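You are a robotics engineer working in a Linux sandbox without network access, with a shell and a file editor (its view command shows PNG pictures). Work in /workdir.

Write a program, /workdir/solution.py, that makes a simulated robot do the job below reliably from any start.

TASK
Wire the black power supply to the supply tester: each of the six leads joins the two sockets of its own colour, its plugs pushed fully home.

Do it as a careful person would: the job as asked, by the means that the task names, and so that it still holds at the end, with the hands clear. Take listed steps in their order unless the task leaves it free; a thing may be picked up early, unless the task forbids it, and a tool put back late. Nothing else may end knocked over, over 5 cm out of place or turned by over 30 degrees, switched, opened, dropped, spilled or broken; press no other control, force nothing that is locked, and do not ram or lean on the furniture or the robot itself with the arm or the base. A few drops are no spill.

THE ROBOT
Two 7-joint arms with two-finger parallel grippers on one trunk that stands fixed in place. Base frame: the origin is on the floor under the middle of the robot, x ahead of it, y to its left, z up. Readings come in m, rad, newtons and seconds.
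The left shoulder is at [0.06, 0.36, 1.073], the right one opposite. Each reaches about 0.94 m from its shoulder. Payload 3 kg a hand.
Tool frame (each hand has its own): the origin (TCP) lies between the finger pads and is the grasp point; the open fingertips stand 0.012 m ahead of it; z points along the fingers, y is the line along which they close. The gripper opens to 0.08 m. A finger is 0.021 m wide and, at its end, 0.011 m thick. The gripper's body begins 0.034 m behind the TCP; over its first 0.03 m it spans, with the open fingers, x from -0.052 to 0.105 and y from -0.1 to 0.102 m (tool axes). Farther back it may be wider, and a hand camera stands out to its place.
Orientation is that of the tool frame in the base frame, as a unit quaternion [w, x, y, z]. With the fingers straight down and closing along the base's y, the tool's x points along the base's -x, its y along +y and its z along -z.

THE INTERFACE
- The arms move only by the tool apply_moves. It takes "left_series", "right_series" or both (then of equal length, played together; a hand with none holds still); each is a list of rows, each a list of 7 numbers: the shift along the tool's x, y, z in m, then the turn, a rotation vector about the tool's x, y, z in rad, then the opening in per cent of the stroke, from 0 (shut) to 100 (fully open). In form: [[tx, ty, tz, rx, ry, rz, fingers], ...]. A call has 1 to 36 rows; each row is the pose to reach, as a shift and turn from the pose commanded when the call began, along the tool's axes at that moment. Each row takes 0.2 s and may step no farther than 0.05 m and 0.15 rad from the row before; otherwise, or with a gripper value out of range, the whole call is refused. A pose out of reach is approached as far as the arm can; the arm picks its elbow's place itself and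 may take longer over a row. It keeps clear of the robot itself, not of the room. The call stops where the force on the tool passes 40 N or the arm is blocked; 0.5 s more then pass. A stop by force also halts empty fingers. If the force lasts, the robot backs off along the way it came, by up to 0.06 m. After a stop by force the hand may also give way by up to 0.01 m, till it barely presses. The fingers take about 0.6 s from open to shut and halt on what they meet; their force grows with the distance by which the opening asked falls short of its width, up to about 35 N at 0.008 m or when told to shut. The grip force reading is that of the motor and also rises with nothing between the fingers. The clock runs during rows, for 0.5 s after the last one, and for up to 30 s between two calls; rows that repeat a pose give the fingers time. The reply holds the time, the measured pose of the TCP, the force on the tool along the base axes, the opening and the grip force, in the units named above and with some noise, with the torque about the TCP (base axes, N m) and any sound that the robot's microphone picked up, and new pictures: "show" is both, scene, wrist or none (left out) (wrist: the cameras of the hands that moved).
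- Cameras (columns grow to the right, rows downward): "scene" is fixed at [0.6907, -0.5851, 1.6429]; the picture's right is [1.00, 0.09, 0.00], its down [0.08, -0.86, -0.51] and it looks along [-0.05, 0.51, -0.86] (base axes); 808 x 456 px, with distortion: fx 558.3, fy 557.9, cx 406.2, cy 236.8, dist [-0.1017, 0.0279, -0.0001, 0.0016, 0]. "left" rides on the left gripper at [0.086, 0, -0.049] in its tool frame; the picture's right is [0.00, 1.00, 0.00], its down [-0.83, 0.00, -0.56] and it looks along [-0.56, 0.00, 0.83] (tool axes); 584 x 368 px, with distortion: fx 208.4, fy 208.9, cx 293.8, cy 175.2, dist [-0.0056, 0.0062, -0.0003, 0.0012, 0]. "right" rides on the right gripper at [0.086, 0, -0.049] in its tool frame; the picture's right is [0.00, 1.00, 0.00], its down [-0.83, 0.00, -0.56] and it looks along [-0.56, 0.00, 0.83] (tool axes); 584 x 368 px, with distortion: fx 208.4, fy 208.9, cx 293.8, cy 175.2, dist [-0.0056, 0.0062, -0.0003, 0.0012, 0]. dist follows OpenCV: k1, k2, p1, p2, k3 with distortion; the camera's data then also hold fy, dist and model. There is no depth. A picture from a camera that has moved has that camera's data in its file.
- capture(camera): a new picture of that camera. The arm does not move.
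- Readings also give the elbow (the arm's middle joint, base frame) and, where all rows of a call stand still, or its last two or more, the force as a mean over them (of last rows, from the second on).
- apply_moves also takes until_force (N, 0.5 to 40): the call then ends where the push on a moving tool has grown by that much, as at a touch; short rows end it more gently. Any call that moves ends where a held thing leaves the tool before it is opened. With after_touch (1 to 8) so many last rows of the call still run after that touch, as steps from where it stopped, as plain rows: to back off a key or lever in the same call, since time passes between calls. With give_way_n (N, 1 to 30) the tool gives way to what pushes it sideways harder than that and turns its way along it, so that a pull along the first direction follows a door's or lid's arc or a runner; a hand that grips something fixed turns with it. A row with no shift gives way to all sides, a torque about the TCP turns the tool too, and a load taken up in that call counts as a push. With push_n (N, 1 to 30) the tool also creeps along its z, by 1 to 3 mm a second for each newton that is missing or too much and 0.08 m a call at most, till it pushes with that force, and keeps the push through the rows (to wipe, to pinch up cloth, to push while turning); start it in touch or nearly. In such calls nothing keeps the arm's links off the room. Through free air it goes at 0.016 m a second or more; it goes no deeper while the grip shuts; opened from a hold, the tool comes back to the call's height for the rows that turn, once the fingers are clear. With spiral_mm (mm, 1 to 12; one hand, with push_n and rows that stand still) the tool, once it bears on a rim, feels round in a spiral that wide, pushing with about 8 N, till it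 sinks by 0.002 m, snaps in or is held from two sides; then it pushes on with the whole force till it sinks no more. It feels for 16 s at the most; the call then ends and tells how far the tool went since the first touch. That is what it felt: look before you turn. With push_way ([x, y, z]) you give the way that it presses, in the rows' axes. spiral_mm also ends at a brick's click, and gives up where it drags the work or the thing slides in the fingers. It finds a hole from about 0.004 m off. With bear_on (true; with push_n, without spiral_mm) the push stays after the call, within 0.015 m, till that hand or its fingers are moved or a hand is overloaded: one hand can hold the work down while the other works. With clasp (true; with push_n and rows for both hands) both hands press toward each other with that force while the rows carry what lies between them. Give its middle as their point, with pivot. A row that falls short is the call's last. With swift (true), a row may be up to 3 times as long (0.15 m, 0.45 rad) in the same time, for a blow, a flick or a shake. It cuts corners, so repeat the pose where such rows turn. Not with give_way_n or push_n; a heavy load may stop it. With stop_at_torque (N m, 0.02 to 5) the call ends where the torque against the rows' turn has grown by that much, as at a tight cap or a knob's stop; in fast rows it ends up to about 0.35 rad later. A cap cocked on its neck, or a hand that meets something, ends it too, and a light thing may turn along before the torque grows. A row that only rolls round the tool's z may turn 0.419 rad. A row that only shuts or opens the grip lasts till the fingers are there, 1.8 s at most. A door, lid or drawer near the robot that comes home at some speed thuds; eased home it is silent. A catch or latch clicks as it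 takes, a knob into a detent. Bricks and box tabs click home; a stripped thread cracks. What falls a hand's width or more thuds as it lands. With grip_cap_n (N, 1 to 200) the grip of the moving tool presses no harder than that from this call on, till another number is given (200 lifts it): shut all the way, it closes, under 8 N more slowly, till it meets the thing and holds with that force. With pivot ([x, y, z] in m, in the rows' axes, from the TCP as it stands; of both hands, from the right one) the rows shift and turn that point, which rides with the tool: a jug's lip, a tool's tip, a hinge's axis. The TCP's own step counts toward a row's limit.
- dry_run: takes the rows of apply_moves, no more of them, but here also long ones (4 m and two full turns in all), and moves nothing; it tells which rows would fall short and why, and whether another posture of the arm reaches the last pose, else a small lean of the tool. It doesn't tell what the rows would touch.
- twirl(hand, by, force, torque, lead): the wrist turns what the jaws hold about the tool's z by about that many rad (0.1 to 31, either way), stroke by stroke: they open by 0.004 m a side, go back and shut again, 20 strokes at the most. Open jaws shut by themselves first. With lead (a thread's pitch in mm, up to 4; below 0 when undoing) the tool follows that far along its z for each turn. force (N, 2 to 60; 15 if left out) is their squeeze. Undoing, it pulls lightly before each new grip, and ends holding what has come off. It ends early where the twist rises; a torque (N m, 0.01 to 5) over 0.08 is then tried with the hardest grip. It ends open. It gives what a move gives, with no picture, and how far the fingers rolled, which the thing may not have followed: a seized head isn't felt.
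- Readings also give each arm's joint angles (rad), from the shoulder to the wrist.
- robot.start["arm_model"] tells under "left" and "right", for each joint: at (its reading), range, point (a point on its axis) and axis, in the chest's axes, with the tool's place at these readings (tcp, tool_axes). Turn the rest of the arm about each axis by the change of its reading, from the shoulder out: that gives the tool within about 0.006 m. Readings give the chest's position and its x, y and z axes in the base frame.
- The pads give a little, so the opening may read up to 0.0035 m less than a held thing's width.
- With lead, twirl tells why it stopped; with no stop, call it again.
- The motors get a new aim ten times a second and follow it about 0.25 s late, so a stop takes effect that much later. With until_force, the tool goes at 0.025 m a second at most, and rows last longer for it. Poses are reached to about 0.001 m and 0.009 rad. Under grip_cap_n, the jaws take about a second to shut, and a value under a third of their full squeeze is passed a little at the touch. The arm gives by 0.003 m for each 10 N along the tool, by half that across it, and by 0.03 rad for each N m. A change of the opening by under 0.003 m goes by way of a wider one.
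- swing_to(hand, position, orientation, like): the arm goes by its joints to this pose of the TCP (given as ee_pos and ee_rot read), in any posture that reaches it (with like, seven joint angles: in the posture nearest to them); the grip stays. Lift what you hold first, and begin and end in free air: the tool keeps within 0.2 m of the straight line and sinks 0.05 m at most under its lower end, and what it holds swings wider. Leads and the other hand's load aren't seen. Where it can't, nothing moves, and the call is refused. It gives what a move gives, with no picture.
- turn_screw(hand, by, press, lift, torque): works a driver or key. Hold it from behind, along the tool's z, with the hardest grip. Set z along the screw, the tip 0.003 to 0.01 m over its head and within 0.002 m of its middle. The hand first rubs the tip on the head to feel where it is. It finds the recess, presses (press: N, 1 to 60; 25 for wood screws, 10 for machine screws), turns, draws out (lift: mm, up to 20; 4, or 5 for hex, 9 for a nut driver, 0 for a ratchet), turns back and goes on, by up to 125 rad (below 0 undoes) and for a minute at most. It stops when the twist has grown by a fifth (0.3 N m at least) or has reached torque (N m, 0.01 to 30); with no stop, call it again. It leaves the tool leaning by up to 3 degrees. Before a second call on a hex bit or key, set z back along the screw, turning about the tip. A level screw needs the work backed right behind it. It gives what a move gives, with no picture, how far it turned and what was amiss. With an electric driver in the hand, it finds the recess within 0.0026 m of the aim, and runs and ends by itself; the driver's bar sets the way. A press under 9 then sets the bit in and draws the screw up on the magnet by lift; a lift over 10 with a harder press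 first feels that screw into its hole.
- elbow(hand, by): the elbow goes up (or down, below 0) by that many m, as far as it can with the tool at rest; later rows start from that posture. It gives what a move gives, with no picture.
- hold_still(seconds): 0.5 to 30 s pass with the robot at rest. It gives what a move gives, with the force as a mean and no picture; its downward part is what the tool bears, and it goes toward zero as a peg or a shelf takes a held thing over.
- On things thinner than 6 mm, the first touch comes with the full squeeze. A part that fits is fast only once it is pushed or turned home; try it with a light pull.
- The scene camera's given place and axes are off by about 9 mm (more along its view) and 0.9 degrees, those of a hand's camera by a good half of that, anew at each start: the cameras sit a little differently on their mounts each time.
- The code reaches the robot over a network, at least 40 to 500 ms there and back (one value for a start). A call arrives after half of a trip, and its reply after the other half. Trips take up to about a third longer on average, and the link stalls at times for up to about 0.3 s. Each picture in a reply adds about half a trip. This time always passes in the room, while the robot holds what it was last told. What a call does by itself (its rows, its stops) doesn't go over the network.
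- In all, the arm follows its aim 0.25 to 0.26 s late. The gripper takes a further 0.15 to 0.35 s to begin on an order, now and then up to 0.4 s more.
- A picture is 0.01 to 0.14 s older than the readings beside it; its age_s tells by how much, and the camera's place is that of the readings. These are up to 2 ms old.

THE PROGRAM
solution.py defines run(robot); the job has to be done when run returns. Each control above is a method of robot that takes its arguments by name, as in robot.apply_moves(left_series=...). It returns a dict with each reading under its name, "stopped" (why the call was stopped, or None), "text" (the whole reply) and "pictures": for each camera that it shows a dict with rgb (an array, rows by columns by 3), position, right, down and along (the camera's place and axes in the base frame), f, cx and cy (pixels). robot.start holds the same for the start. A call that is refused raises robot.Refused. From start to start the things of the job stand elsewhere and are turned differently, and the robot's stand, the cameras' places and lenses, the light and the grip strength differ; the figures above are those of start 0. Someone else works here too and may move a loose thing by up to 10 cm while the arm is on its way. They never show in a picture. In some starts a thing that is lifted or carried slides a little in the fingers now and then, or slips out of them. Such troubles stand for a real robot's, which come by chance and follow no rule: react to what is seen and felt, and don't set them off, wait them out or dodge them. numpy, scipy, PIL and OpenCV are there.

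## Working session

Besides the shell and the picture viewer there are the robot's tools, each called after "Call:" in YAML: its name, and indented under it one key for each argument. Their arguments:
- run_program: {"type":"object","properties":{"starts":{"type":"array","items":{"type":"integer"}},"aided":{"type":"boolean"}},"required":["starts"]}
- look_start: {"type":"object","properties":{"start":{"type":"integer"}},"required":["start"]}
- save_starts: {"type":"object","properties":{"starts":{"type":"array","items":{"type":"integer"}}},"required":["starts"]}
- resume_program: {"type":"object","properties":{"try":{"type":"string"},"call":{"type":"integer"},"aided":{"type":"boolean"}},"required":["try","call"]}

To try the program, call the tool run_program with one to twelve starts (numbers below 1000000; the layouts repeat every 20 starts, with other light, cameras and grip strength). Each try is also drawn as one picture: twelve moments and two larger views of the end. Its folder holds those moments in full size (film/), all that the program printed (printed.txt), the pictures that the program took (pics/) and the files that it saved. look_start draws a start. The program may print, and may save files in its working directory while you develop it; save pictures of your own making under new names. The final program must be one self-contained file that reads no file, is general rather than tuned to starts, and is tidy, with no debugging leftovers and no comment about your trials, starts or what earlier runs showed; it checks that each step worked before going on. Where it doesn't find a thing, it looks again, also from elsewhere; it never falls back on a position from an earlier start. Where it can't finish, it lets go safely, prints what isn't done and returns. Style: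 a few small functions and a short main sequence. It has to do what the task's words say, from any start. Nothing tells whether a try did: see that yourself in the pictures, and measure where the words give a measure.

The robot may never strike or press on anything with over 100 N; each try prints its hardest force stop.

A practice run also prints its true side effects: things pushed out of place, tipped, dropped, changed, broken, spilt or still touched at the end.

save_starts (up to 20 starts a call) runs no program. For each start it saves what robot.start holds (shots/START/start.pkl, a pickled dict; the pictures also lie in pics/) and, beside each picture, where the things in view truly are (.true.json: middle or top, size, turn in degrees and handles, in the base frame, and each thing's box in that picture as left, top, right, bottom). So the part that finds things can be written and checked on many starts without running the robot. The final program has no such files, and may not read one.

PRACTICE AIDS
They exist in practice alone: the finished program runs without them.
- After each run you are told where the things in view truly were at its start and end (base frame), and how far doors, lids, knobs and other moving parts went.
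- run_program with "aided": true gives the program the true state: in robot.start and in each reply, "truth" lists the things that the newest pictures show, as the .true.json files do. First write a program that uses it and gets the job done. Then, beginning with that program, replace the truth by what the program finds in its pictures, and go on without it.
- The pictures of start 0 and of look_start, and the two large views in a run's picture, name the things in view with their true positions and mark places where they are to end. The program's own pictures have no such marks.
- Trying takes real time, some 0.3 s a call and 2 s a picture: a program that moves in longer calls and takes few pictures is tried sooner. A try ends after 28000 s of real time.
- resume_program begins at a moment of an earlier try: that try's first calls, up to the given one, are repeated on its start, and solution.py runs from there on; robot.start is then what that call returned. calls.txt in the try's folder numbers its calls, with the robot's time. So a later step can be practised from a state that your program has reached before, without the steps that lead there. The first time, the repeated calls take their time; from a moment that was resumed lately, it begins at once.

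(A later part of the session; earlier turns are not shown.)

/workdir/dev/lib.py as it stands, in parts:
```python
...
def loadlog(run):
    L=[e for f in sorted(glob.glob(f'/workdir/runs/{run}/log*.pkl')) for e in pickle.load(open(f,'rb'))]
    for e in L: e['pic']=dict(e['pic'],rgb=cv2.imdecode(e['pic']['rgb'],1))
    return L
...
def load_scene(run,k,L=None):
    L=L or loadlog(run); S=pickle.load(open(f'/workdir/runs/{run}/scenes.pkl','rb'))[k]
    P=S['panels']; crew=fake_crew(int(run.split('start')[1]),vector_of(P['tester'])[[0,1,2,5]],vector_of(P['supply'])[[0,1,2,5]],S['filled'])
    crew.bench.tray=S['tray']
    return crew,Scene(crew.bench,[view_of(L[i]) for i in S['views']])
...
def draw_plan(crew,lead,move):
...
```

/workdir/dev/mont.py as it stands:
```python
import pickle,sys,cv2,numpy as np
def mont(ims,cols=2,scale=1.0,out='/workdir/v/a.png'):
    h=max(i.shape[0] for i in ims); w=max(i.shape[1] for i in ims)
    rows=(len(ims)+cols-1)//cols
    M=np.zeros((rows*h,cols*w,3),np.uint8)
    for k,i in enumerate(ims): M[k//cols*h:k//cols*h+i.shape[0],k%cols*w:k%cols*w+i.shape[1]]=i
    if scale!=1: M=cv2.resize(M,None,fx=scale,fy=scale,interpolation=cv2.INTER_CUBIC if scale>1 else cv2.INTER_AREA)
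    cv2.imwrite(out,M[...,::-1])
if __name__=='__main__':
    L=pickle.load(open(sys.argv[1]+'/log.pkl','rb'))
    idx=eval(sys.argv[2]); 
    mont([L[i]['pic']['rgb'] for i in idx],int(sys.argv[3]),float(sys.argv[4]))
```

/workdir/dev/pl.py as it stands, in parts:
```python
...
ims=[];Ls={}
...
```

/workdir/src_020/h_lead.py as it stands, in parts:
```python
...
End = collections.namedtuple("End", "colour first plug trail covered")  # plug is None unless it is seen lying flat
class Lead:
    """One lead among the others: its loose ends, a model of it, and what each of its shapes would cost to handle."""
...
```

Call:
run_program:
  starts: [21,22,23,27,28,29,31,38,45,53,56,59]
  aided: true

```text
start 21: the program ran to its end; ended at 2039 s after 882 calls; force stops 0; side effects: none; picture: runs/021_start21/film.png
truly, at the start (base frame, m): white lead middle [0.429, 0.012, 0.744]; white plug middle [0.5, 0.12, 0.747], turned -49.0 degrees; white plug middle [0.546, 0.068, 0.747], turned -49.0 degrees; red lead middle [0.504, -0.134, 0.743]; red plug middle [0.546, -0.015, 0.747], turned -27.0 degrees; red plug middle [0.573, -0.035, 0.747], turned -25.0 degrees; blue lead middle [0.563, -0.181, 0.743]; blue plug middle [0.626, -0.075, 0.747], turned -40.0 degrees; blue plug middle [0.654, -0.097, 0.747], turned -40.0 degrees; purple lead middle [0.673, -0.2, 0.743]; purple plug middle [0.729, -0.088, 0.747], turned -37.0 degrees; purple plug middle [0.766, -0.117, 0.747], turned -37.0 degrees; yellow lead middle [0.712, -0.262, 0.743]; yellow plug middle [0.789, -0.164, 0.747], turned -48.0 degrees; yellow plug middle [0.818, -0.197, 0.747], turned -48.0 degrees; green lead middle [0.851, -0.319, 0.743]
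truly, at the end (base frame, m): white lead middle [0.544, -0.012, 0.755]; white plug middle [0.556, 0.141, 0.766], turned -43.0 degrees; white plug middle [0.694, 0.004, 0.776], turned -45.0 degrees; red lead middle [0.624, -0.062, 0.776]; red plug middle [0.588, 0.109, 0.806], turned -43.0 degrees; red plug middle [0.794, -0.096, 0.776], turned -45.0 degrees; blue lead middle [0.586, -0.047, 0.758]; blue plug middle [0.597, 0.101, 0.766], turned -44.0 degrees; blue plug middle [0.734, -0.036, 0.776], turned -47.0 degrees; purple lead middle [0.679, -0.096, 0.775]; purple plug middle [0.622, 0.076, 0.806], turned -44.0 degrees; purple plug middle [0.853, -0.155, 0.776], turned -46.0 degrees; yellow lead middle [0.605, -0.016, 0.784]; yellow plug middle [0.764, -0.066, 0.776], turned -46.0 degrees; yellow plug middle [0.554, 0.144, 0.806], turned -44.0 degrees; green lead middle [0.652, -0.089, 0.761]

start 22: the program ran to its end; ended at 2072 s after 896 calls; force stops 0; side effects: none; picture: runs/021_start22/film.png
truly, at the start (base frame, m): white lead middle [0.428, -0.097, 0.744]; white plug middle [0.483, 0.021, 0.747], turned -41.0 degrees; white plug middle [0.536, -0.024, 0.747], turned -41.0 degrees; red lead middle [0.49, -0.178, 0.743]; red plug middle [0.57, -0.077, 0.747], turned -45.0 degrees; red plug middle [0.594, -0.116, 0.747], turned -50.0 degrees; blue lead middle [0.557, -0.24, 0.743]; blue plug middle [0.642, -0.153, 0.747], turned -55.0 degrees; blue plug middle [0.67, -0.183, 0.747], turned -55.0 degrees; purple lead middle [0.667, -0.266, 0.743]; purple plug middle [0.745, -0.169, 0.747], turned -50.0 degrees; purple plug middle [0.776, -0.205, 0.747], turned -50.0 degrees; yellow lead middle [0.679, -0.35, 0.743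]; yellow plug middle [0.779, -0.271, 0.747], turned -58.0 degrees; yellow plug middle [0.782, -0.295, 0.747], turned -47.0 degrees; green lead middle [0.807, -0.36, 0.743]
truly, at the end (base frame, m): white lead middle [0.546, -0.089, 0.755]; white plug middle [0.568, 0.059, 0.766], turned -44.0 degrees; white plug middle [0.692, -0.067, 0.775], turned -48.0 degrees; red lead middle [0.657, -0.126, 0.786]; red plug middle [0.6, 0.027, 0.806], turned -44.0 degrees; red plug middle [0.793, -0.167, 0.776], turned -46.0 degrees; blue lead middle [0.593, -0.128, 0.757]; blue plug middle [0.609, 0.018, 0.766], turned -40.0 degrees; blue plug middle [0.734, -0.107, 0.776], turned -45.0 degrees; purple lead middle [0.681, -0.177, 0.772]; purple plug middle [0.634, -0.007, 0.806], turned -44.0 degrees; purple plug middle [0.853, -0.226, 0.776], turned -45.0 degrees; yellow lead middle [0.604, -0.099, 0.786]; yellow plug middle [0.764, -0.137, 0.776], turned -46.0 degrees; yellow plug middle [0.566, 0.061, 0.806], turned -44.0 degrees; green lead middle [0.658, -0.171, 0.758]

start 23: the program ran to its end; ended at 2021 s after 873 calls; force stops 0; side effects: none; picture: runs/021_start23/film.png
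truly, at the start (base frame, m): white lead middle [0.311, -0.06, 0.744]; white plug middle [0.404, 0.031, 0.747], turned -61.0 degrees; white plug middle [0.437, -0.029, 0.747], turned -61.0 degrees; red lead middle [0.434, -0.214, 0.743]; red plug middle [0.493, -0.103, 0.747], turned -39.0 degrees; red plug middle [0.53, -0.133, 0.747], turned -39.0 degrees; blue lead middle [0.52, -0.199, 0.743]; blue plug middle [0.58, -0.09, 0.747], turned -41.0 degrees; blue plug middle [0.61, -0.116, 0.747], turned -41.0 degrees; purple lead middle [0.577, -0.321, 0.743]; purple plug middle [0.624, -0.205, 0.747], turned -33.0 degrees; purple plug middle [0.664, -0.231, 0.747], turned -33.0 degrees; yellow lead middle [0.805, -0.347, 0.743]; yellow plug middle [0.85, -0.231, 0.747], turned -31.0 degrees; yellow plug middle [0.887, -0.254, 0.747], turned -31.0 degrees; green lead middle [0.663, -0.378, 0.743]
truly, at the end (base frame, m): white lead middle [0.465, -0.08, 0.755]; white plug middle [0.494, 0.062, 0.766], turned -45.0 degrees; white plug middle [0.609, -0.055, 0.775], turned -49.0 degrees; red lead middle [0.552, -0.142, 0.773]; red plug middle [0.526, 0.031, 0.805], turned -45.0 degrees; red plug middle [0.702, -0.161, 0.776], turned -49.0 degrees; blue lead middle [0.506, -0.118, 0.758]; blue plug middle [0.534, 0.022, 0.766], turned -44.0 degrees; blue plug middle [0.645, -0.097, 0.776], turned -53.0 degrees; purple lead middle [0.589, -0.174, 0.771]; purple plug middle [0.56, -0.003, 0.806], turned -45.0 degrees; purple plug middle [0.757, -0.224, 0.776], turned -49.0 degrees; yellow lead middle [0.521, -0.089, 0.784]; yellow plug middle [0.674, -0.129, 0.776], turned -49.0 degrees; yellow plug middle [0.492, 0.064, 0.806], turned -44.0 degrees; green lead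 middle [0.573, -0.172, 0.759]

start 27: the program ran to its end; ended at 2022 s after 822 calls; force stops 0; side effects: none; picture: runs/021_start27/film.png
truly, at the start (base frame, m): white lead middle [0.367, -0.08, 0.744]; white plug middle [0.415, 0.041, 0.747], turned -37.0 degrees; white plug middle [0.47, -0.001, 0.747], turned -37.0 degrees; red lead middle [0.499, -0.163, 0.743]; red plug middle [0.523, -0.04, 0.747], turned -22.0 degrees; red plug middle [0.556, -0.054, 0.747], turned -17.0 degrees; blue lead middle [0.56, -0.171, 0.745]; blue plug middle [0.636, -0.074, 0.747], turned -46.0 degrees; blue plug middle [0.657, -0.096, 0.747], turned -44.0 degrees; purple lead middle [0.601, -0.256, 0.743]; purple plug middle [0.685, -0.163, 0.747], turned -53.0 degrees; purple plug middle [0.713, -0.201, 0.747], turned -53.0 degrees; yellow lead middle [0.803, -0.239, 0.743]; yellow plug middle [0.916, -0.195, 0.747], turned -72.0 degrees; yellow plug middle [0.929, -0.237, 0.747], turned -72.0 degrees; green lead middle [0.728, -0.382, 0.743]
truly, at the end (base frame, m): white lead middle [0.51, -0.051, 0.756]; white plug middle [0.529, 0.098, 0.766], turned -44.0 degrees; white plug middle [0.657, -0.032, 0.776], turned -46.0 degrees; red lead middle [0.596, -0.104, 0.773]; red plug middle [0.56, 0.067, 0.806], turned -45.0 degrees; red plug middle [0.756, -0.132, 0.776], turned -46.0 degrees; blue lead middle [0.551, -0.086, 0.757]; blue plug middle [0.569, 0.058, 0.766], turned -44.0 degrees; blue plug middle [0.697, -0.072, 0.776], turned -48.0 degrees; purple lead middle [0.642, -0.139, 0.773]; purple plug middle [0.594, 0.033, 0.806], turned -44.0 degrees; purple plug middle [0.815, -0.192, 0.776], turned -47.0 degrees; yellow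 lead middle [0.565, -0.069, 0.776]; yellow plug middle [0.727, -0.102, 0.776], turned -46.0 degrees; yellow plug middle [0.526, 0.101, 0.806], turned -44.0 degrees; green lead middle [0.639, -0.114, 0.765]

start 28: the program ran to its end; ended at 2221 s after 836 calls; force stops 1, the hardest at 40 N; side effects: none; picture: runs/021_start28/film.png
truly, at the start (base frame, m): white lead middle [0.367, -0.067, 0.744]; white plug middle [0.425, 0.048, 0.747], turned -42.0 degrees; white plug middle [0.476, 0.002, 0.747], turned -42.0 degrees; red lead middle [0.488, -0.192, 0.747]; red plug middle [0.494, -0.072, 0.747], turned -17.0 degrees; red plug middle [0.53, -0.071, 0.748], turned -10.0 degrees; blue lead middle [0.525, -0.191, 0.743]; blue plug middle [0.601, -0.093, 0.747], turned -47.0 degrees; blue plug middle [0.626, -0.12, 0.747], turned -44.0 degrees; purple lead middle [0.566, -0.261, 0.743]; purple plug middle [0.647, -0.163, 0.747], turned -51.0 degrees; purple plug middle [0.674, -0.202, 0.747], turned -51.0 degrees; yellow lead middle [0.661, -0.355, 0.743]; yellow plug middle [0.726, -0.249, 0.747], turned -41.0 degrees; yellow plug middle [0.758, -0.278, 0.747], turned -41.0 degrees; green lead middle [0.708, -0.475, 0.743]
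truly, at the end (base frame, m): white lead middle [0.476, -0.087, 0.755]; white plug middle [0.489, 0.065, 0.766], turned -42.0 degrees; white plug middle [0.623, -0.067, 0.775], turned -45.0 degrees; red lead middle [0.56, -0.137, 0.775]; red plug middle [0.521, 0.035, 0.806], turned -44.0 degrees; red plug middle [0.723, -0.167, 0.776], turned -45.0 degrees; blue lead middle [0.517, -0.121, 0.757]; blue plug middle [0.53, 0.026, 0.766], turned -43.0 degrees; blue plug middle [0.663, -0.107, 0.776], turned -46.0 degrees; purple lead middle [0.609, -0.172, 0.774]; purple plug middle [0.555, 0.001, 0.805], turned -44.0 degrees; purple plug middle [0.782, -0.226, 0.776], turned -46.0 degrees; yellow lead middle [0.532, -0.092, 0.785]; yellow plug middle [0.693, -0.137, 0.776], turned -46.0 degrees; yellow plug middle [0.487, 0.069, 0.806], turned -44.0 degrees; green lead middle [0.585, -0.167, 0.76]

start 29: the program ran to its end; ended at 1635 s after 727 calls; force stops 0; side effects: none; picture: runs/021_start29/film.png
truly, at the start (base frame, m): white lead middle [0.429, -0.012, 0.744]; white plug middle [0.48, 0.107, 0.747], turned -39.0 degrees; white plug middle [0.534, 0.063, 0.747], turned -39.0 degrees; red lead middle [0.483, -0.129, 0.743]; red plug middle [0.544, -0.02, 0.747], turned -40.0 degrees; red plug middle [0.58, -0.05, 0.747], turned -40.0 degrees; blue lead middle [0.572, -0.181, 0.743]; blue plug middle [0.624, -0.069, 0.747], turned -34.0 degrees; blue plug middle [0.657, -0.091, 0.747], turned -34.0 degrees; purple lead middle [0.646, -0.195, 0.743]; purple plug middle [0.715, -0.091, 0.747], turned -44.0 degrees; purple plug middle [0.749, -0.124, 0.747], turned -44.0 degrees; yellow lead middle [0.71, -0.244, 0.743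]; yellow plug middle [0.795, -0.153, 0.747], turned -53.0 degrees; yellow plug middle [0.822, -0.188, 0.747], turned -53.0 degrees; green lead middle [0.701, -0.346, 0.743]
truly, at the end (base frame, m): white lead middle [0.548, -0.018, 0.756]; white plug middle [0.565, 0.133, 0.766], turned -44.0 degrees; white plug middle [0.697, 0.0, 0.776], turned -46.0 degrees; red lead middle [0.637, -0.072, 0.776]; red plug middle [0.596, 0.101, 0.806], turned -44.0 degrees; red plug middle [0.795, -0.102, 0.776], turned -46.0 degrees; blue lead middle [0.588, -0.051, 0.758]; blue plug middle [0.605, 0.093, 0.766], turned -44.0 degrees; blue plug middle [0.736, -0.041, 0.776], turned -49.0 degrees; purple lead middle [0.681, -0.105, 0.774]; purple plug middle [0.63, 0.068, 0.806], turned -45.0 degrees; purple plug middle [0.853, -0.162, 0.776], turned -47.0 degrees; yellow lead middle [0.605, -0.035, 0.778]; yellow plug middle [0.766, -0.072, 0.776], turned -47.0 degrees; yellow plug middle [0.562, 0.135, 0.806], turned -44.0 degrees; green lead middle [0.677, -0.081, 0.767]

start 31: the program ran to its end; ended at 2264 s after 838 calls; force stops 0; side effects: none; picture: runs/021_start31/film.png
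truly, at the start (base frame, m): white lead middle [0.395, -0.094, 0.744]; white plug middle [0.477, 0.006, 0.747], turned -55.0 degrees; white plug middle [0.517, -0.051, 0.747], turned -55.0 degrees; red lead middle [0.507, -0.17, 0.743]; red plug middle [0.581, -0.068, 0.747], turned -47.0 degrees; red plug middle [0.613, -0.103, 0.747], turned -47.0 degrees; blue lead middle [0.581, -0.256, 0.745]; blue plug middle [0.646, -0.147, 0.747], turned -36.0 degrees; blue plug middle [0.656, -0.165, 0.748], turned -30.0 degrees; purple lead middle [0.641, -0.273, 0.745]; purple plug middle [0.723, -0.186, 0.747], turned -55.0 degrees; purple plug middle [0.757, -0.215, 0.747], turned -55.0 degrees; yellow lead middle [0.714, -0.333, 0.743]; yellow plug middle [0.794, -0.237, 0.747], turned -50.0 degrees; yellow plug middle [0.822, -0.271, 0.747], turned -50.0 degrees; green lead middle [0.726, -0.408, 0.743]
truly, at the end (base frame, m): white lead middle [0.535, -0.077, 0.755]; white plug middle [0.554, 0.072, 0.766], turned -44.0 degrees; white plug middle [0.682, -0.058, 0.775], turned -47.0 degrees; red lead middle [0.618, -0.13, 0.773]; red plug middle [0.586, 0.04, 0.806], turned -44.0 degrees; red plug middle [0.782, -0.158, 0.775], turned -46.0 degrees; blue lead middle [0.582, -0.118, 0.757]; blue plug middle [0.595, 0.03, 0.766], turned -39.0 degrees; blue plug middle [0.723, -0.098, 0.776], turned -47.0 degrees; purple lead middle [0.668, -0.168, 0.772]; purple plug middle [0.621, 0.005, 0.806], turned -40.0 degrees; purple plug middle [0.84, -0.218, 0.775], turned -48.0 degrees; yellow lead middle [0.589, -0.094, 0.78]; yellow plug middle [0.752, -0.128, 0.776], turned -47.0 degrees; yellow plug middle [0.552, 0.074, 0.806], turned -44.0 degrees; green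 lead middle [0.665, -0.146, 0.762]

start 38: the program ran to its end; ended at 1886 s after 854 calls; force stops 0; side effects: none; picture: runs/021_start38/film.png
truly, at the start (base frame, m): white lead middle [0.304, -0.087, 0.744]; white plug middle [0.381, 0.018, 0.747], turned -52.0 degrees; white plug middle [0.423, -0.037, 0.747], turned -52.0 degrees; red lead middle [0.465, -0.177, 0.743]; red plug middle [0.514, -0.061, 0.747], turned -34.0 degrees; red plug middle [0.553, -0.088, 0.747], turned -34.0 degrees; blue lead middle [0.533, -0.224, 0.743]; blue plug middle [0.591, -0.115, 0.747], turned -37.0 degrees; blue plug middle [0.623, -0.139, 0.747], turned -37.0 degrees; purple lead middle [0.574, -0.312, 0.743]; purple plug middle [0.642, -0.207, 0.747], turned -44.0 degrees; purple plug middle [0.676, -0.24, 0.747], turned -44.0 degrees; yellow lead middle [0.654, -0.382, 0.743]; yellow plug middle [0.706, -0.269, 0.747], turned -35.0 degrees; yellow plug middle [0.742, -0.294, 0.747], turned -35.0 degrees; green lead middle [0.79, -0.388, 0.743]
truly, at the end (base frame, m): white lead middle [0.465, -0.08, 0.755]; white plug middle [0.485, 0.071, 0.766], turned -44.0 degrees; white plug middle [0.611, -0.062, 0.775], turned -46.0 degrees; red lead middle [0.546, -0.128, 0.775]; red plug middle [0.517, 0.039, 0.806], turned -45.0 degrees; red plug middle [0.714, -0.16, 0.776], turned -44.0 degrees; blue lead middle [0.508, -0.116, 0.758]; blue plug middle [0.526, 0.03, 0.766], turned -42.0 degrees; blue plug middle [0.652, -0.101, 0.776], turned -48.0 degrees; purple lead middle [0.602, -0.167, 0.773]; purple plug middle [0.551, 0.005, 0.806], turned -45.0 degrees; purple plug middle [0.774, -0.218, 0.776], turned -45.0 degrees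; yellow lead middle [0.528, -0.085, 0.783]; yellow plug middle [0.683, -0.131, 0.776], turned -45.0 degrees; yellow plug middle [0.483, 0.073, 0.806], turned -44.0 degrees; green lead middle [0.575, -0.152, 0.76]

start 45: the program ran to its end; ended at 3016 s after 1097 calls; force stops 2, the hardest at 40 N; side effects: psu red a is still touched; picture: runs/021_start45/film.png
truly, at the start (base frame, m): white lead middle [0.365, -0.036, 0.744]; white plug middle [0.451, 0.062, 0.747], turned -57.0 degrees; white plug middle [0.489, 0.004, 0.747], turned -57.0 degrees; red lead middle [0.408, -0.164, 0.743]; red plug middle [0.5, -0.079, 0.747], turned -58.0 degrees; red plug middle [0.525, -0.119, 0.747], turned -58.0 degrees; blue lead middle [0.527, -0.223, 0.743]; blue plug middle [0.59, -0.117, 0.747], turned -40.0 degrees; blue plug middle [0.621, -0.142, 0.747], turned -40.0 degrees; purple lead middle [0.591, -0.288, 0.745]; purple plug middle [0.648, -0.173, 0.747], turned -36.0 degrees; purple plug middle [0.681, -0.207, 0.747], turned -36.0 degrees; yellow lead middle [0.61, -0.353, 0.745]; yellow plug middle [0.7, -0.273, 0.748], turned -59.0 degrees; yellow plug middle [0.726, -0.301, 0.747], turned -57.0 degrees; green lead middle [0.685, -0.466, 0.743]
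truly, at the end (base frame, m): white lead middle [0.472, -0.103, 0.755]; white plug middle [0.487, 0.036, 0.766], turned -46.0 degrees; white plug middle [0.619, -0.066, 0.775], turned -48.0 degrees; red lead middle [0.549, -0.34, 0.772]; red plug middle [0.639, -0.24, 0.843], turned -47.0 degrees; red plug middle [0.669, -0.359, 0.747], turned -77.0 degrees; blue lead middle [0.514, -0.142, 0.757]; blue plug middle [0.526, -0.006, 0.766], turned -46.0 degrees; blue plug middle [0.657, -0.108, 0.776], turned -49.0 degrees; purple lead middle [0.593, -0.218, 0.764]; purple plug middle [0.77, -0.233, 0.776], turned 132.0 degrees; purple plug middle [0.519, -0.049, 0.751], turned 170.0 degrees; yellow lead middle [0.53, -0.126, 0.78]; yellow plug middle [0.686, -0.139, 0.776], turned -48.0 degrees; yellow plug middle [0.485, 0.037, 0.806], turned -43.0 degrees; green lead middle [0.573, -0.194, 0.757]

start 53: the program ran to its end; ended at 3018 s after 1303 calls; force stops 0; side effects: psu red lead is still touched; picture: runs/021_start53/film.png
truly, at the start (base frame, m): white lead middle [0.364, 0.126, 0.744]; white plug middle [0.288, 0.23, 0.747], turned 21.0 degrees; white plug middle [0.352, 0.255, 0.747], turned 21.0 degrees; red lead middle [0.41, 0.223, 0.743]; red plug middle [0.375, 0.346, 0.747], turned -5.0 degrees; red plug middle [0.422, 0.342, 0.747], turned -5.0 degrees; blue lead middle [0.514, 0.212, 0.743]; blue plug middle [0.473, 0.329, 0.747], turned 11.0 degrees; blue plug middle [0.512, 0.336, 0.747], turned 10.0 degrees; purple lead middle [0.587, 0.186, 0.743]; purple plug middle [0.581, 0.312, 0.747], turned -9.0 degrees; purple plug middle [0.628, 0.304, 0.747], turned -9.0 degrees; yellow lead middle [0.694, 0.179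, 0.743]; yellow plug middle [0.673, 0.302, 0.747], turned -1.0 degrees; yellow plug middle [0.717, 0.301, 0.747], turned -1.0 degrees; green lead middle [0.833, 0.272, 0.743]
truly, at the end (base frame, m): white lead middle [0.312, 0.247, 0.76]; white plug middle [0.274, 0.256, 0.748], turned 85.0 degrees; red lead middle [0.747, 0.148, 0.744]; red plug middle [0.615, 0.206, 0.747], turned 46.0 degrees; red plug middle [0.707, 0.258, 0.747], turned 39.0 degrees; blue lead middle [0.47, 0.274, 0.754]; blue plug middle [0.548, 0.383, 0.776], turned 2.0 degrees; purple lead middle [0.562, 0.302, 0.775]; purple plug middle [0.716, 0.388, 0.776], turned 1.0 degrees; yellow lead middle [0.45, 0.306, 0.782]; yellow plug middle [0.589, 0.385, 0.776], turned 1.0 degrees; green lead middle [0.535, 0.287, 0.759]; green plug middle [0.672, 0.386, 0.776], turned -4.0 degrees; red scrap tray middle [0.922, 0.265, 0.76], turned 0.0 degrees; disk box middle [1.08, 0.275, 0.806], turned 0.0 degrees; disk box lid middle [1.08, 0.275, 0.897], turned 0.0 degrees

start 56: the program ran to its end; ended at 2541 s after 997 calls; force stops 0; side effects: none; picture: runs/021_start56/film.png
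truly, at the start (base frame, m): white lead middle [0.396, 0.162, 0.744]; white plug middle [0.391, 0.292, 0.747], turned -13.0 degrees; white plug middle [0.458, 0.276, 0.747], turned -13.0 degrees; red lead middle [0.51, 0.223, 0.743]; red plug middle [0.474, 0.343, 0.747], turned -8.0 degrees; red plug middle [0.521, 0.337, 0.747], turned -8.0 degrees; blue lead middle [0.645, 0.204, 0.743]; blue plug middle [0.586, 0.313, 0.747], turned 20.0 degrees; blue plug middle [0.623, 0.326, 0.747], turned 20.0 degrees; purple lead middle [0.74, 0.222, 0.745]; purple plug middle [0.68, 0.331, 0.747], turned 17.0 degrees; purple plug middle [0.722, 0.347, 0.747], turned 19.0 degrees; yellow lead middle [0.797, 0.221, 0.744]; yellow plug middle [0.777, 0.344, 0.747], turned -1.0 degrees; yellow plug middle [0.817, 0.344, 0.747], turned 0.0 degrees; green lead middle [0.869, 0.206, 0.743]
truly, at the end (base frame, m): white lead middle [0.502, 0.273, 0.755]; white plug middle [0.412, 0.392, 0.766], turned 3.0 degrees; white plug middle [0.59, 0.391, 0.775], turned -3.0 degrees; red lead middle [0.599, 0.293, 0.779]; red plug middle [0.456, 0.393, 0.806], turned 0.0 degrees; red plug middle [0.73, 0.384, 0.776], turned -4.0 degrees; blue lead middle [0.552, 0.289, 0.763]; blue plug middle [0.645, 0.388, 0.776], turned -7.0 degrees; blue plug middle [0.468, 0.393, 0.766], turned 1.0 degrees; purple lead middle [0.652, 0.296, 0.776]; purple plug middle [0.504, 0.393, 0.806], turned 0.0 degrees; purple plug middle [0.814, 0.379, 0.776], turned -4.0 degrees; yellow lead middle [0.563, 0.302, 0.773]; yellow plug middle [0.688, 0.386, 0.776], turned -3.0 degrees; yellow plug middle [0.408, 0.393, 0.806], turned 0.0 degrees; green lead middle [0.629, 0.293, 0.763]

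start 59: the program ran to its end; ended at 3003 s after 1203 calls; force stops 0; side effects: none; picture: runs/021_start59/film.png
truly, at the start (base frame, m): white lead middle [0.314, -0.047, 0.744]; white plug middle [0.417, 0.032, 0.747], turned -68.0 degrees; white plug middle [0.443, -0.032, 0.747], turned -68.0 degrees; red lead middle [0.451, -0.164, 0.743]; red plug middle [0.512, -0.055, 0.747], turned -40.0 degrees; red plug middle [0.548, -0.085, 0.747], turned -40.0 degrees; blue lead middle [0.523, -0.204, 0.743]; blue plug middle [0.595, -0.104, 0.747], turned -45.0 degrees; blue plug middle [0.623, -0.132, 0.747], turned -45.0 degrees; purple lead middle [0.555, -0.262, 0.743]; purple plug middle [0.639, -0.169, 0.747], turned -53.0 degrees; purple plug middle [0.667, -0.207, 0.747], turned -53.0 degrees; yellow lead middle [0.698, -0.389, 0.743]; yellow plug middle [0.711, -0.265, 0.747], turned -16.0 degrees; yellow plug middle [0.753, -0.277, 0.747], turned -16.0 degrees; green lead middle [0.854, -0.397, 0.777]
truly, at the end (base frame, m): white lead middle [0.466, -0.087, 0.756]; white plug middle [0.49, 0.056, 0.766], turned -42.0 degrees; white plug middle [0.611, -0.057, 0.775], turned -49.0 degrees; red lead middle [0.544, -0.146, 0.784]; red plug middle [0.524, 0.026, 0.806], turned -42.0 degrees; red plug middle [0.704, -0.163, 0.776], turned -49.0 degrees; blue lead middle [0.509, -0.124, 0.758]; blue plug middle [0.533, 0.017, 0.766], turned -40.0 degrees; blue plug middle [0.648, -0.1, 0.776], turned -50.0 degrees; purple lead middle [0.59, -0.181, 0.779]; purple plug middle [0.559, -0.006, 0.806], turned -41.0 degrees; purple plug middle [0.76, -0.225, 0.776], turned -49.0 degrees; yellow lead middle [0.573, -0.239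, 0.769]; yellow plug middle [0.624, -0.311, 0.752], turned 125.0 degrees; yellow plug middle [0.676, -0.133, 0.776], turned -45.0 degrees; green lead middle [0.586, -0.163, 0.768]
```

```bash
cd /workdir/dev; python3 story.py 021_start45 021_start53 021_start59 2>&1 | cut -c1-230
```

```text
45 0:PSw+tw 1: 2:PSw+sw 3:Hbyp 4:PSb+sb 5: 6:PSb+tb 7:Hg 8:PSg+sg 9: 10:PSg+tg 11:i 12:i 13:Hyp 14:Hyp 15: 16:Hyp 17: 18:Hyp 19: 20:PSy+ty 21: 22:PSyp+sy 23: 24:Hp 25:Hpy 26: 27:Hp 28:PSpgbyw 29: 30:PSp+tp 31: 32: 33:Hp 34: 35:PSp
   END 9 sy -1.3 y4 t1|
53 0:PSwr+sw 1:H 2:H 3:Hw 4:Pw(sw -1>5) 5:Hw(sw 5>-2) 6:H 7:H 8:H 9:Hw 10:Hbp 11:PSb+tb 12:Hb 13:Hb 14:Hb 15:PSb+sb 16:Hgypr 17: 18:Hg 19:PSSg+sg 20: 21:PSg+tg 22: 23:Hw 24: 25:Hw 26: 27:H 28: 29:H(sw -5>-0) 30: 31:H 32: 33: 34:H(
   END 9 sb 0.6 y5 t0|
59 0:PSw+tw 1: 2:PSw+sw 3:Hbp 4:PSb+sb 5: 6:PSb+tb 7: 8:Hgy 9: 10:PSg+tg 11:PSg+sg 12:i 13:i 14:Hy 15:PSy+ty 16: 17:P 18:P 19:P 20:P 21:P 22:P 23:P 24:Hy 25:P 26:Hy 27: 28:Hpy 29:Hpy 30:PSpy+sp(ty 1>-4) 31: 32:Hpy 33:PSpy+tp 34:Hr
   END 11 ty -0.3 y8 t1|
```

```bash
cd /workdir/dev; cat s; ./s 021_start53 150 | head -90
```

```text
#!/bin/bash
grep "SCENE\|RESEAT\|SKEWS\|HAUL\|PICK\|pushed\|SETBACK\|GONE\|pop\|thud\|cpu\|DONE\|CRASH\|hauled False" /workdir/runs/$1/notes.txt | awk '/SCENE/{s=$5; next}{$1="";$2=""; print "s" s, $0}' | sed -E 's/  */ /g; s/([0-9]\.[0-9]{3})[0-9]/\1/g; s/0\./\./g; s/(pushed [A-Za-z]* \[ ?[^ ]* [^ ]* [^ ]*) .*/\1/; s/the (left|right) arm was stopped: stopped in/stop/' | cut -c1-${2:-125} | awk '/pushed True/{printf " OK%s", substr($0,index($0,"True")+4); next}{printf "\n%s",$0}'; echo

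s0 v12] PICK white supply .759 [-.134 .331 .313] 30 .0 via [-.1 -. ] OK [ .009 -.000 .000
s1 v24] HAUL white 9 .406 [-.088 .244 -.389] to [-.117 .373 -1.013] lift .012
s1 v25] SETBACK the right arm fell short of its goal
s1 v25] SETBACK the right arm fell short of its goal
s2 v30] HAUL white 17 .508 [-.152 .261 -.26 ] to [-.273 .375 -.298] lift .012
s3 v36] HAUL white 11 .511 [-.128 .287 1.395] to [-.234 .306 .082] lift .012
s4 v42] PICK white tester .005 [-.058 .31 .357] 30 .0 via [-.1 .113]
s4 v43] SETBACK stop row 2 (right hand): the force on the tool changed by as much as was asked; the commanded pose now lies on the row's line, as far 
s5 v48] HAUL white 12 .711 [-.109 .281 1.164] to [-.274 .356 -.007] lift .012
s5 v49] apply_moves thud None []
s6 v54] HAUL white 23 .545 [-.193 .289 -1.227] to [-.227 .312 -1.693] lift .012
s7 v60] HAUL white 19 .686 [-.167 .258 -.325] to [-.256 .334 -1.456] lift .012
s8 v66] HAUL white 7 .693 [-.099 .288 .665] to [-.219 .321 .286] lift .012
s9 v72] HAUL white 13 .627 [-.129 .244 .52 ] to [-.206 .292 -.884] lift .012
s10 v78] HAUL blue 13 .475 [-.138 .124 .077] to [-.239 .102 .741] lift .012
s11 v84] PICK blue tester .259 [-.104 .097 .402] 30 .0 via [-.1 .08] OK [-.000 -.000 .000
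s12 v91] HAUL blue 9 .188 [-.203 .113 .805] to [-.14 .072 .767] lift .018
s13 v97] HAUL blue 12 .317 [-.139 .077 .923] to [-.179 .004 1.471] lift .012
s14 v103] HAUL blue 13 .534 [-.178 .05 -1.55 ] to [-.23 -.015 -1.569] lift .012
s15 v109] PICK blue supply .001 [-.274 .085 2.16 ] 30 .0 via [-.081 .248] OK [ .004 -.004 .000
s16 v116] HAUL green 25 .678 [-.196 -.195 .209] to [-.269 .262 -.814] lift .012
s18 v127] HAUL green 31 .222 [-.305 .267 .834] to [-.257 .194 .085] lift .012
s19 v133] PICK green supply .054 [-.141 .012 -.629] 30 .0 via [-.1 -.12]
s19 v135] pushed False [-.008 .000 .001 OK [-.002 .000 -.001
s21 v146] PICK green tester .001 [-.179 .022 -.959] 30 .0 via [-.1 -.07] OK [-.001 .000 -.004
s22 v153] SETBACK no good way shows to get at the white lead
s23 v158] HAUL white 7 1.131 [-.11 .278 .632] to [-.283 .344 .258] lift .012
s24 v164] SETBACK no good way shows to get at the white lead
s25 v169] HAUL white 17 1.196 [-.135 .239 .932] to [-.217 .282 -.747] lift .012
s26 v175] SETBACK no good way shows to get at the white lead
s27 v180] HAUL white 29 1.099 [-.206 .323 1.043] to [-.195 .361 .064] lift .012
s28 v186] SETBACK no good way shows to get at the white lead
s29 v191] HAUL white 31 1.135 [-.194 .332 .661] to [-.173 .353 -1.07 ] lift .012
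s30 v197] SETBACK no good way shows to get at the white lead
s31 v202] HAUL white 21 1.077 [-.215 .259 -1.063] to [-.236 .301 -1.481] lift .012
s32 v208] SETBACK no good way shows to get at the white lead
s33 v213] SETBACK no good way shows to get at the white lead
s34 v218] HAUL white 33 1.137 [-.173 .341 -.01 ] to [-.127 .378 -1.602] lift .012
s35 v224] SETBACK no good way shows to get at the white lead
s36 v229] SETBACK no good way shows to get at the white lead
s37 v234] SETBACK the right arm refused a move: it found no way there; nothing moved
s38 v239] HAUL white 8 1.263 [-.139 .292 1.041] to [-.209 .298 -.34 ] lift .012
s39 v245] SETBACK no good way shows to get at the white lead
s40 v250] SKEWS {'sb': -3.0, 'sg': -3.2, 'sw': 4.6, 'tb': .3, 'tg': .0}
s40 v250] RESEAT supply white .004 False True True
s40 v250] RESEAT .044 False [ 2.2 -4.8 1.2] [-.003 .000 -.000 -.001 .004 -.002]
s40 v250] RESEAT pushed [ .1 -2.6 3.6] [ .000 .000 .000 -.003 .017 .000]
s41 v255] SKEWS {'sb': -3.2, 'sg': -3.4, 'sw': .4, 'tb': 1.5, 'tg': .0}
s42 v260] SKEWS {'sb': .0, 'sg': .0, 'sw': .0, 'tb': 1.4, 'tg': 1.7}
s43 v265] HAUL yellow 21 .457 [-.282 .013 .669] to [-.224 -.191 .099] lift .012
s45 v276] PICK yellow tester .231 [-.21 .028 1.289] 30 .0 via [-.19 .16] OK [-.000 . .000
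s47 v288] PICK yellow supply .105 [-.069 -.11 -.72 ] 30 .0 via [-.085 .29 ]
s47 v289] SETBACK stop row 1 (left hand): the force on the tool changed by as much as was asked; the commanded pose now lies on the row's line, as far
s48 v294] HAUL yellow 8 .193 [-.105 -.076 -.675] to [-.144 -.092 -.824] lift .012
s49 v300] PICK yellow supply .144 [-.109 -.136 -.893] 30 .0 via [-.085 .29 ] OK [-.001 .000 .000
s50 v307] HAUL purple 19 .326 [-.275 .077 .649] to [-.225 -.123 1.118] lift .012
s52 v318] PICK purple tester .040 [-.173 .01 1.244] 30 .0 via [-.1 -.04] OK [ . -.000 .000
s53 v325] PICK purple supply .001 [-.243 .057 1.836] 30 .0 via [-.086 .195] OK [-.001 -.000 .
s54 v332] HAUL red 27 .587 [-.228 .199 -.633] to [-.299 -.203 -.162] lift .012
s54 v333] CRASH limit
s54 v333] cpu 737.440
```

```bash
cd /workdir/dev; cat sc.py; python3 sc.py 021_start53 "[0,1,2,3,4,5,6,7,9]" 1 3 0.9
```

```text
# sc.py RUN "[scenes]" view cols scale
from lib import *
run=sys.argv[1]; L=loadlog(run); SS=pickle.load(open(f'/workdir/runs/{run}/scenes.pkl','rb')); ims=[]
for k in eval(sys.argv[2]):
    im=L[SS[k]['views'][int(sys.argv[3])]]['pic']['rgb'].copy(); cv2.putText(im,'s%d'%k,(5,20),0,0.6,(0,255,255),2); ims.append(im[:300])
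mont(ims,int(sys.argv[4]),float(sys.argv[5]))
```

View /workdir/v/a.png

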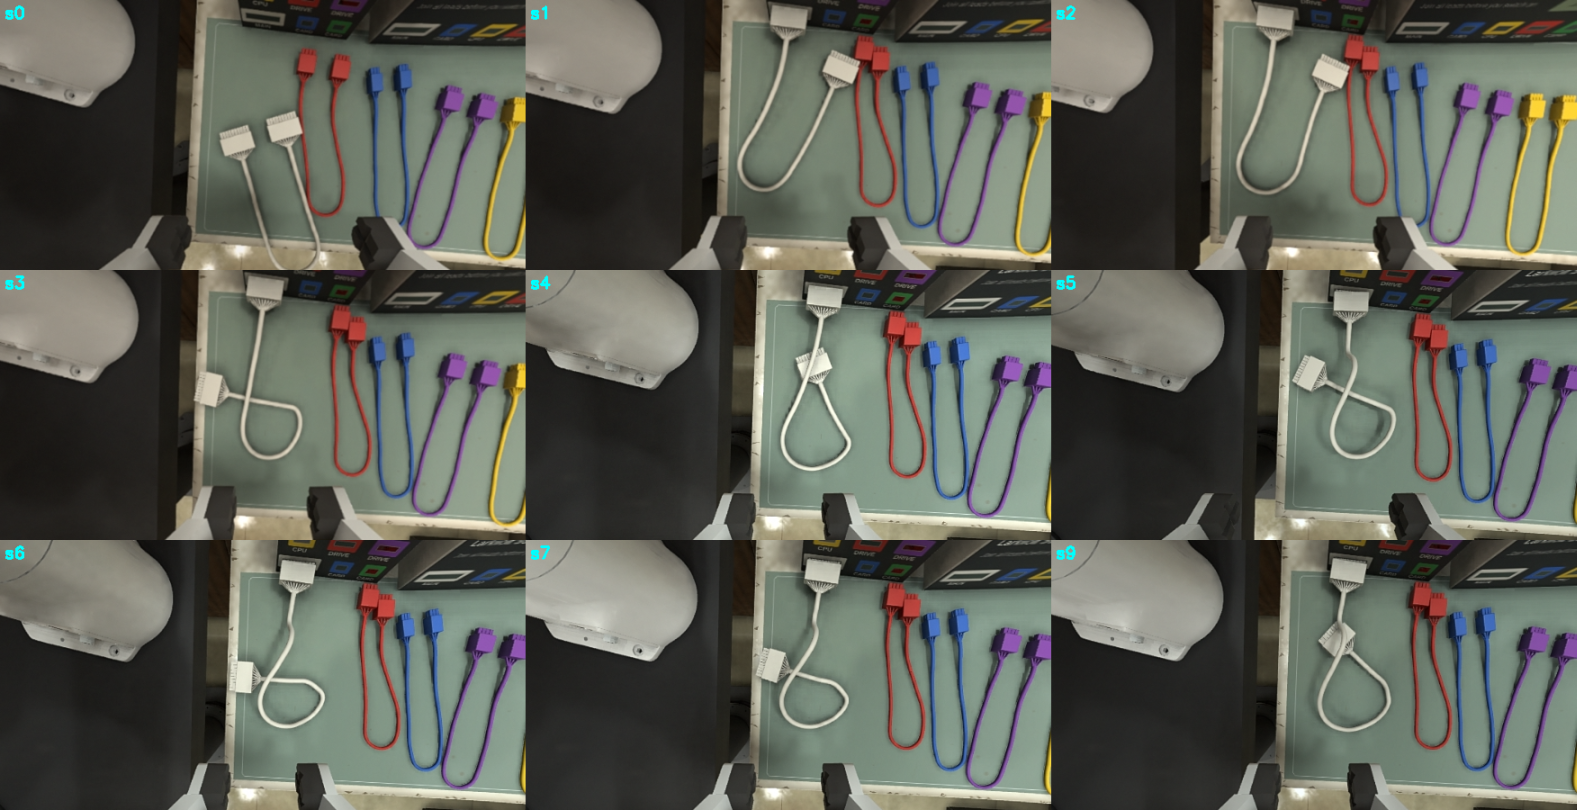

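```bash
cd /workdir/dev; cat ev.py; python3 ev.py 021_start53 0 9 2>&1 | tail -12 | cut -c1-200; grep -n "grips" ../runs/021_start53/notes.txt | sed -n 1,16p | cut -c1-150
```

```text
# ev.py RUN k0 k1: views, calls and times between two scenes
from t30 import *
run=sys.argv[1]; L=meta(run); SS=pickle.load(open(f'/workdir/runs/{run}/scenes.pkl','rb')); C={int(l.split()[0]):l.split() for l in open(f'/workdir/runs/{run}/calls.txt')}
for k in range(int(sys.argv[2]),int(sys.argv[3])+1):
    S=SS[k]; F=S['panels']['tester']; N=SS[k+1]['views'][0] if k+1<len(SS) else len(L)-1
    print(k,'v%d'%S['views'][0],'y%.2f'%seen_from(F,L[S['views'][0]]['tool'][:3,3])[1],'supply',vector_of(between(F,S['panels']['supply']))[[0,1,5]].round(3),'c%d'%L[S['views'][-1]]['call'],[(i,L[i]['tag'].split('>')[-2],L[i]['call'],vector_of(between(F,L[i]['tool']@lean(0)))[[0,1,5]].round(2).tolist()) for i in range(S['views'][-1]+1,N)],
      ''.join(C[c][3][0] for c in range(L[S['views'][-1]]['call']+1,L[N]['call']+1)))
0 v8 y0.21 supply [ 0.012  0.25  -0.093] c25 [(13, 'pick', 27, [-0.15, 0.33, 0.31]), (14, 'plug_in', 35, [-0.1, 0.31, -0.08])] aaaaaaaaaaaaaaaaaaasaaa
1 v15 y0.21 supply [ 0.02   0.248 -0.119] c56 [(20, 'calibrate', 62, [-0.16, 0.18, -0.36]), (21, 'calibrate', 64, [-0.16, 0.08, 0.36]), (22, 'calibrate', 66, [-0.15, 0.13, -0.0]), (23, 'calibrate', 68
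2 v26 y0.16 supply [ 0.02   0.248 -0.121] c106 [(31, 'haul', 108, [-0.15, 0.26, -0.26])] aaaaaaaaaaaaaaaaaa
3 v32 y0.21 supply [ 0.02   0.248 -0.121] c132 [(37, 'haul', 138, [-0.13, 0.29, 1.39])] asasaaaaaaaaaaaaaaaaaa
4 v38 y0.26 supply [ 0.021  0.249 -0.121] c162 [(43, 'pick', 164, [-0.07, 0.31, 0.35])] aaaaaaaaaaaaaaaaaaaaa
5 v44 y0.26 supply [ 0.02   0.249 -0.12 ] c191 [(49, 'haul', 195, [-0.11, 0.28, 1.16])] asaaaaaaaaaaaaaaaaaa
6 v50 y0.26 supply [ 0.02   0.249 -0.121] c219 [(55, 'haul', 223, [-0.19, 0.29, -1.23])] asaaaaaaaaaaaaaaaaaa
7 v56 y0.26 supply [ 0.02   0.249 -0.121] c247 [(61, 'haul', 251, [-0.17, 0.26, -0.33])] asaaaaaaaaaaaaaaaaaa
8 v62 y0.26 supply [ 0.02   0.249 -0.12 ] c275 [(67, 'haul', 279, [-0.1, 0.29, 0.66])] asaaaaaaaaaaaaaaaasaaa
9 v68 y0.26 supply [ 0.02   0.249 -0.12 ] c305 [(73, 'haul', 311, [-0.13, 0.25, 0.52])] asasaaaaaaaaaaaaaaasaaa
17:[25 57 v12]   grips 30 [0.0255 0.0375] 0.009 0.009 False 0.0915
18:[25 57 v12]   grips 35 [0.0255 0.0375] 0.009 0.009 False 0.0983
19:[25 57 v12]   grips 40 [0.0255 0.0375] 0.009 0.009 False 0.1056
20:[25 57 v12]   grips 30 [0.0255 0.0375] 0.009 0.009 False 0.0915
21:[25 57 v12]   grips 35 [0.0255 0.0375] 0.009 0.009 False 0.0983
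22:[25 57 v12]   grips 40 [0.0255 0.0375] 0.009 0.009 False 0.1056
23:[25 57 v12]   grips 30 [0.0017 0.029 ] 0.0125 0.0125 False 0.0649
24:[25 57 v12]   grips 35 [0.0023 0.029 ] 0.0125 0.0125 False 0.0717
25:[25 57 v12]   grips 40 [0.0023 0.029 ] 0.0125 0.0125 False 0.079
26:[25 57 v12]   grips 30 [0.0017 0.029 ] 0.0125 0.0125 False 0.0649
27:[25 57 v12]   grips 35 [0.0023 0.029 ] 0.0125 0.0125 False 0.0717
28:[25 57 v12]   grips 40 [0.0023 0.029 ] 0.0125 0.0125 False 0.079
49:[56 158 v19]   grips 30 [0.0022 0.0375] 0.0128 0.0128 False 0.0034
50:[56 158 v19]   grips 35 [0.0022 0.0375] 0.0109 0.0109 False 0.0083
51:[56 158 v19]   grips 40 [0.0022 0.0375] 0.012 0.012 False 0.0132
75:[106 276 v30]   grips 30 [0.0018 0.0375] 0.021 0.021 False 0.0055
```

```bash
cd /workdir/dev; cat pl.py; cat > past.py <<'E'
# past.py RUN k... : the plan that was made in these scenes, with the next scene's lead in white
from lib import *
import lib
lib.note=lambda *a:None
run=sys.argv[1]; L=loadlog(run); SS=pickle.load(open(f'/workdir/runs/{run}/scenes.pkl','rb')); ims=[]
for k in map(int,sys.argv[2:]):
    crew,sc=load_scene(run,k,L); m=dict(SS[k]['move']); kind=m.pop('kind'); m['end']=End(*m['end'])
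    lead=Lead(sc,m['end'].colour); m['end']=[e for e in lead.ends if e.first==m['end'].first][0]
    move=(Haul if kind=='Haul' else Carry)(**m)
    im=draw_plan(crew,lead,move); cv2.putText(im,'s%d'%k,(5,20),0,0.6,(0,255,255),2); ims.append(im)
mont(ims,3 if len(ims)>4 else 2,0.75 if len(ims)>4 else 1)
E
python3 past.py 021_start53 1 2 3 5 6 7
```

```text
# pl.py RUN:scene[:colour] ... draws the planner's choice
from lib import *
import lib,re
lib.note=lambda *a: None
ims=[];Ls={}
for a in sys.argv[1:]:
    run,k,*c=a.split(':'); run=run if '_' in run else '011_start'+run; k=int(k)
    if run not in Ls: Ls={run:loadlog(run)}
    crew,scene=load_scene(run,k,Ls[run])
    if not c:
        txt=open(f'/workdir/runs/{run}/notes.txt').read(); c=[re.search(r'SCENE %d .*?ENDS (\w+)'%k,txt,re.S)[1]]
    t=time.time(); lead=Lead(scene,c[0]); t1=time.time()
    print(a,c[0],'carries',[(o.device[0]+str(int(o.end.first)),float(round(o.cost,3))) for o in carry_options(crew,lead,[])[::7]],[''.join('.#'[int(x)] for x in e.covered) if e.covered.any() else '' for e in lead.ends],end=' ')
    t2=time.time()
    try: move=next(moves(crew,lead,[]),None)
    except Setback as e: move=None; print(e)
    print(type(move).__name__,move and round(move.cost,3),getattr(move,'k',''),'t %.1f %.1f'%(t1-t,time.time()-t2))
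    im=draw_plan(crew,lead,move); cv2.putText(im,a,(5,20),0,0.6,(0,255,255),2); ims.append(im)
mont(ims,2,1.0)
```

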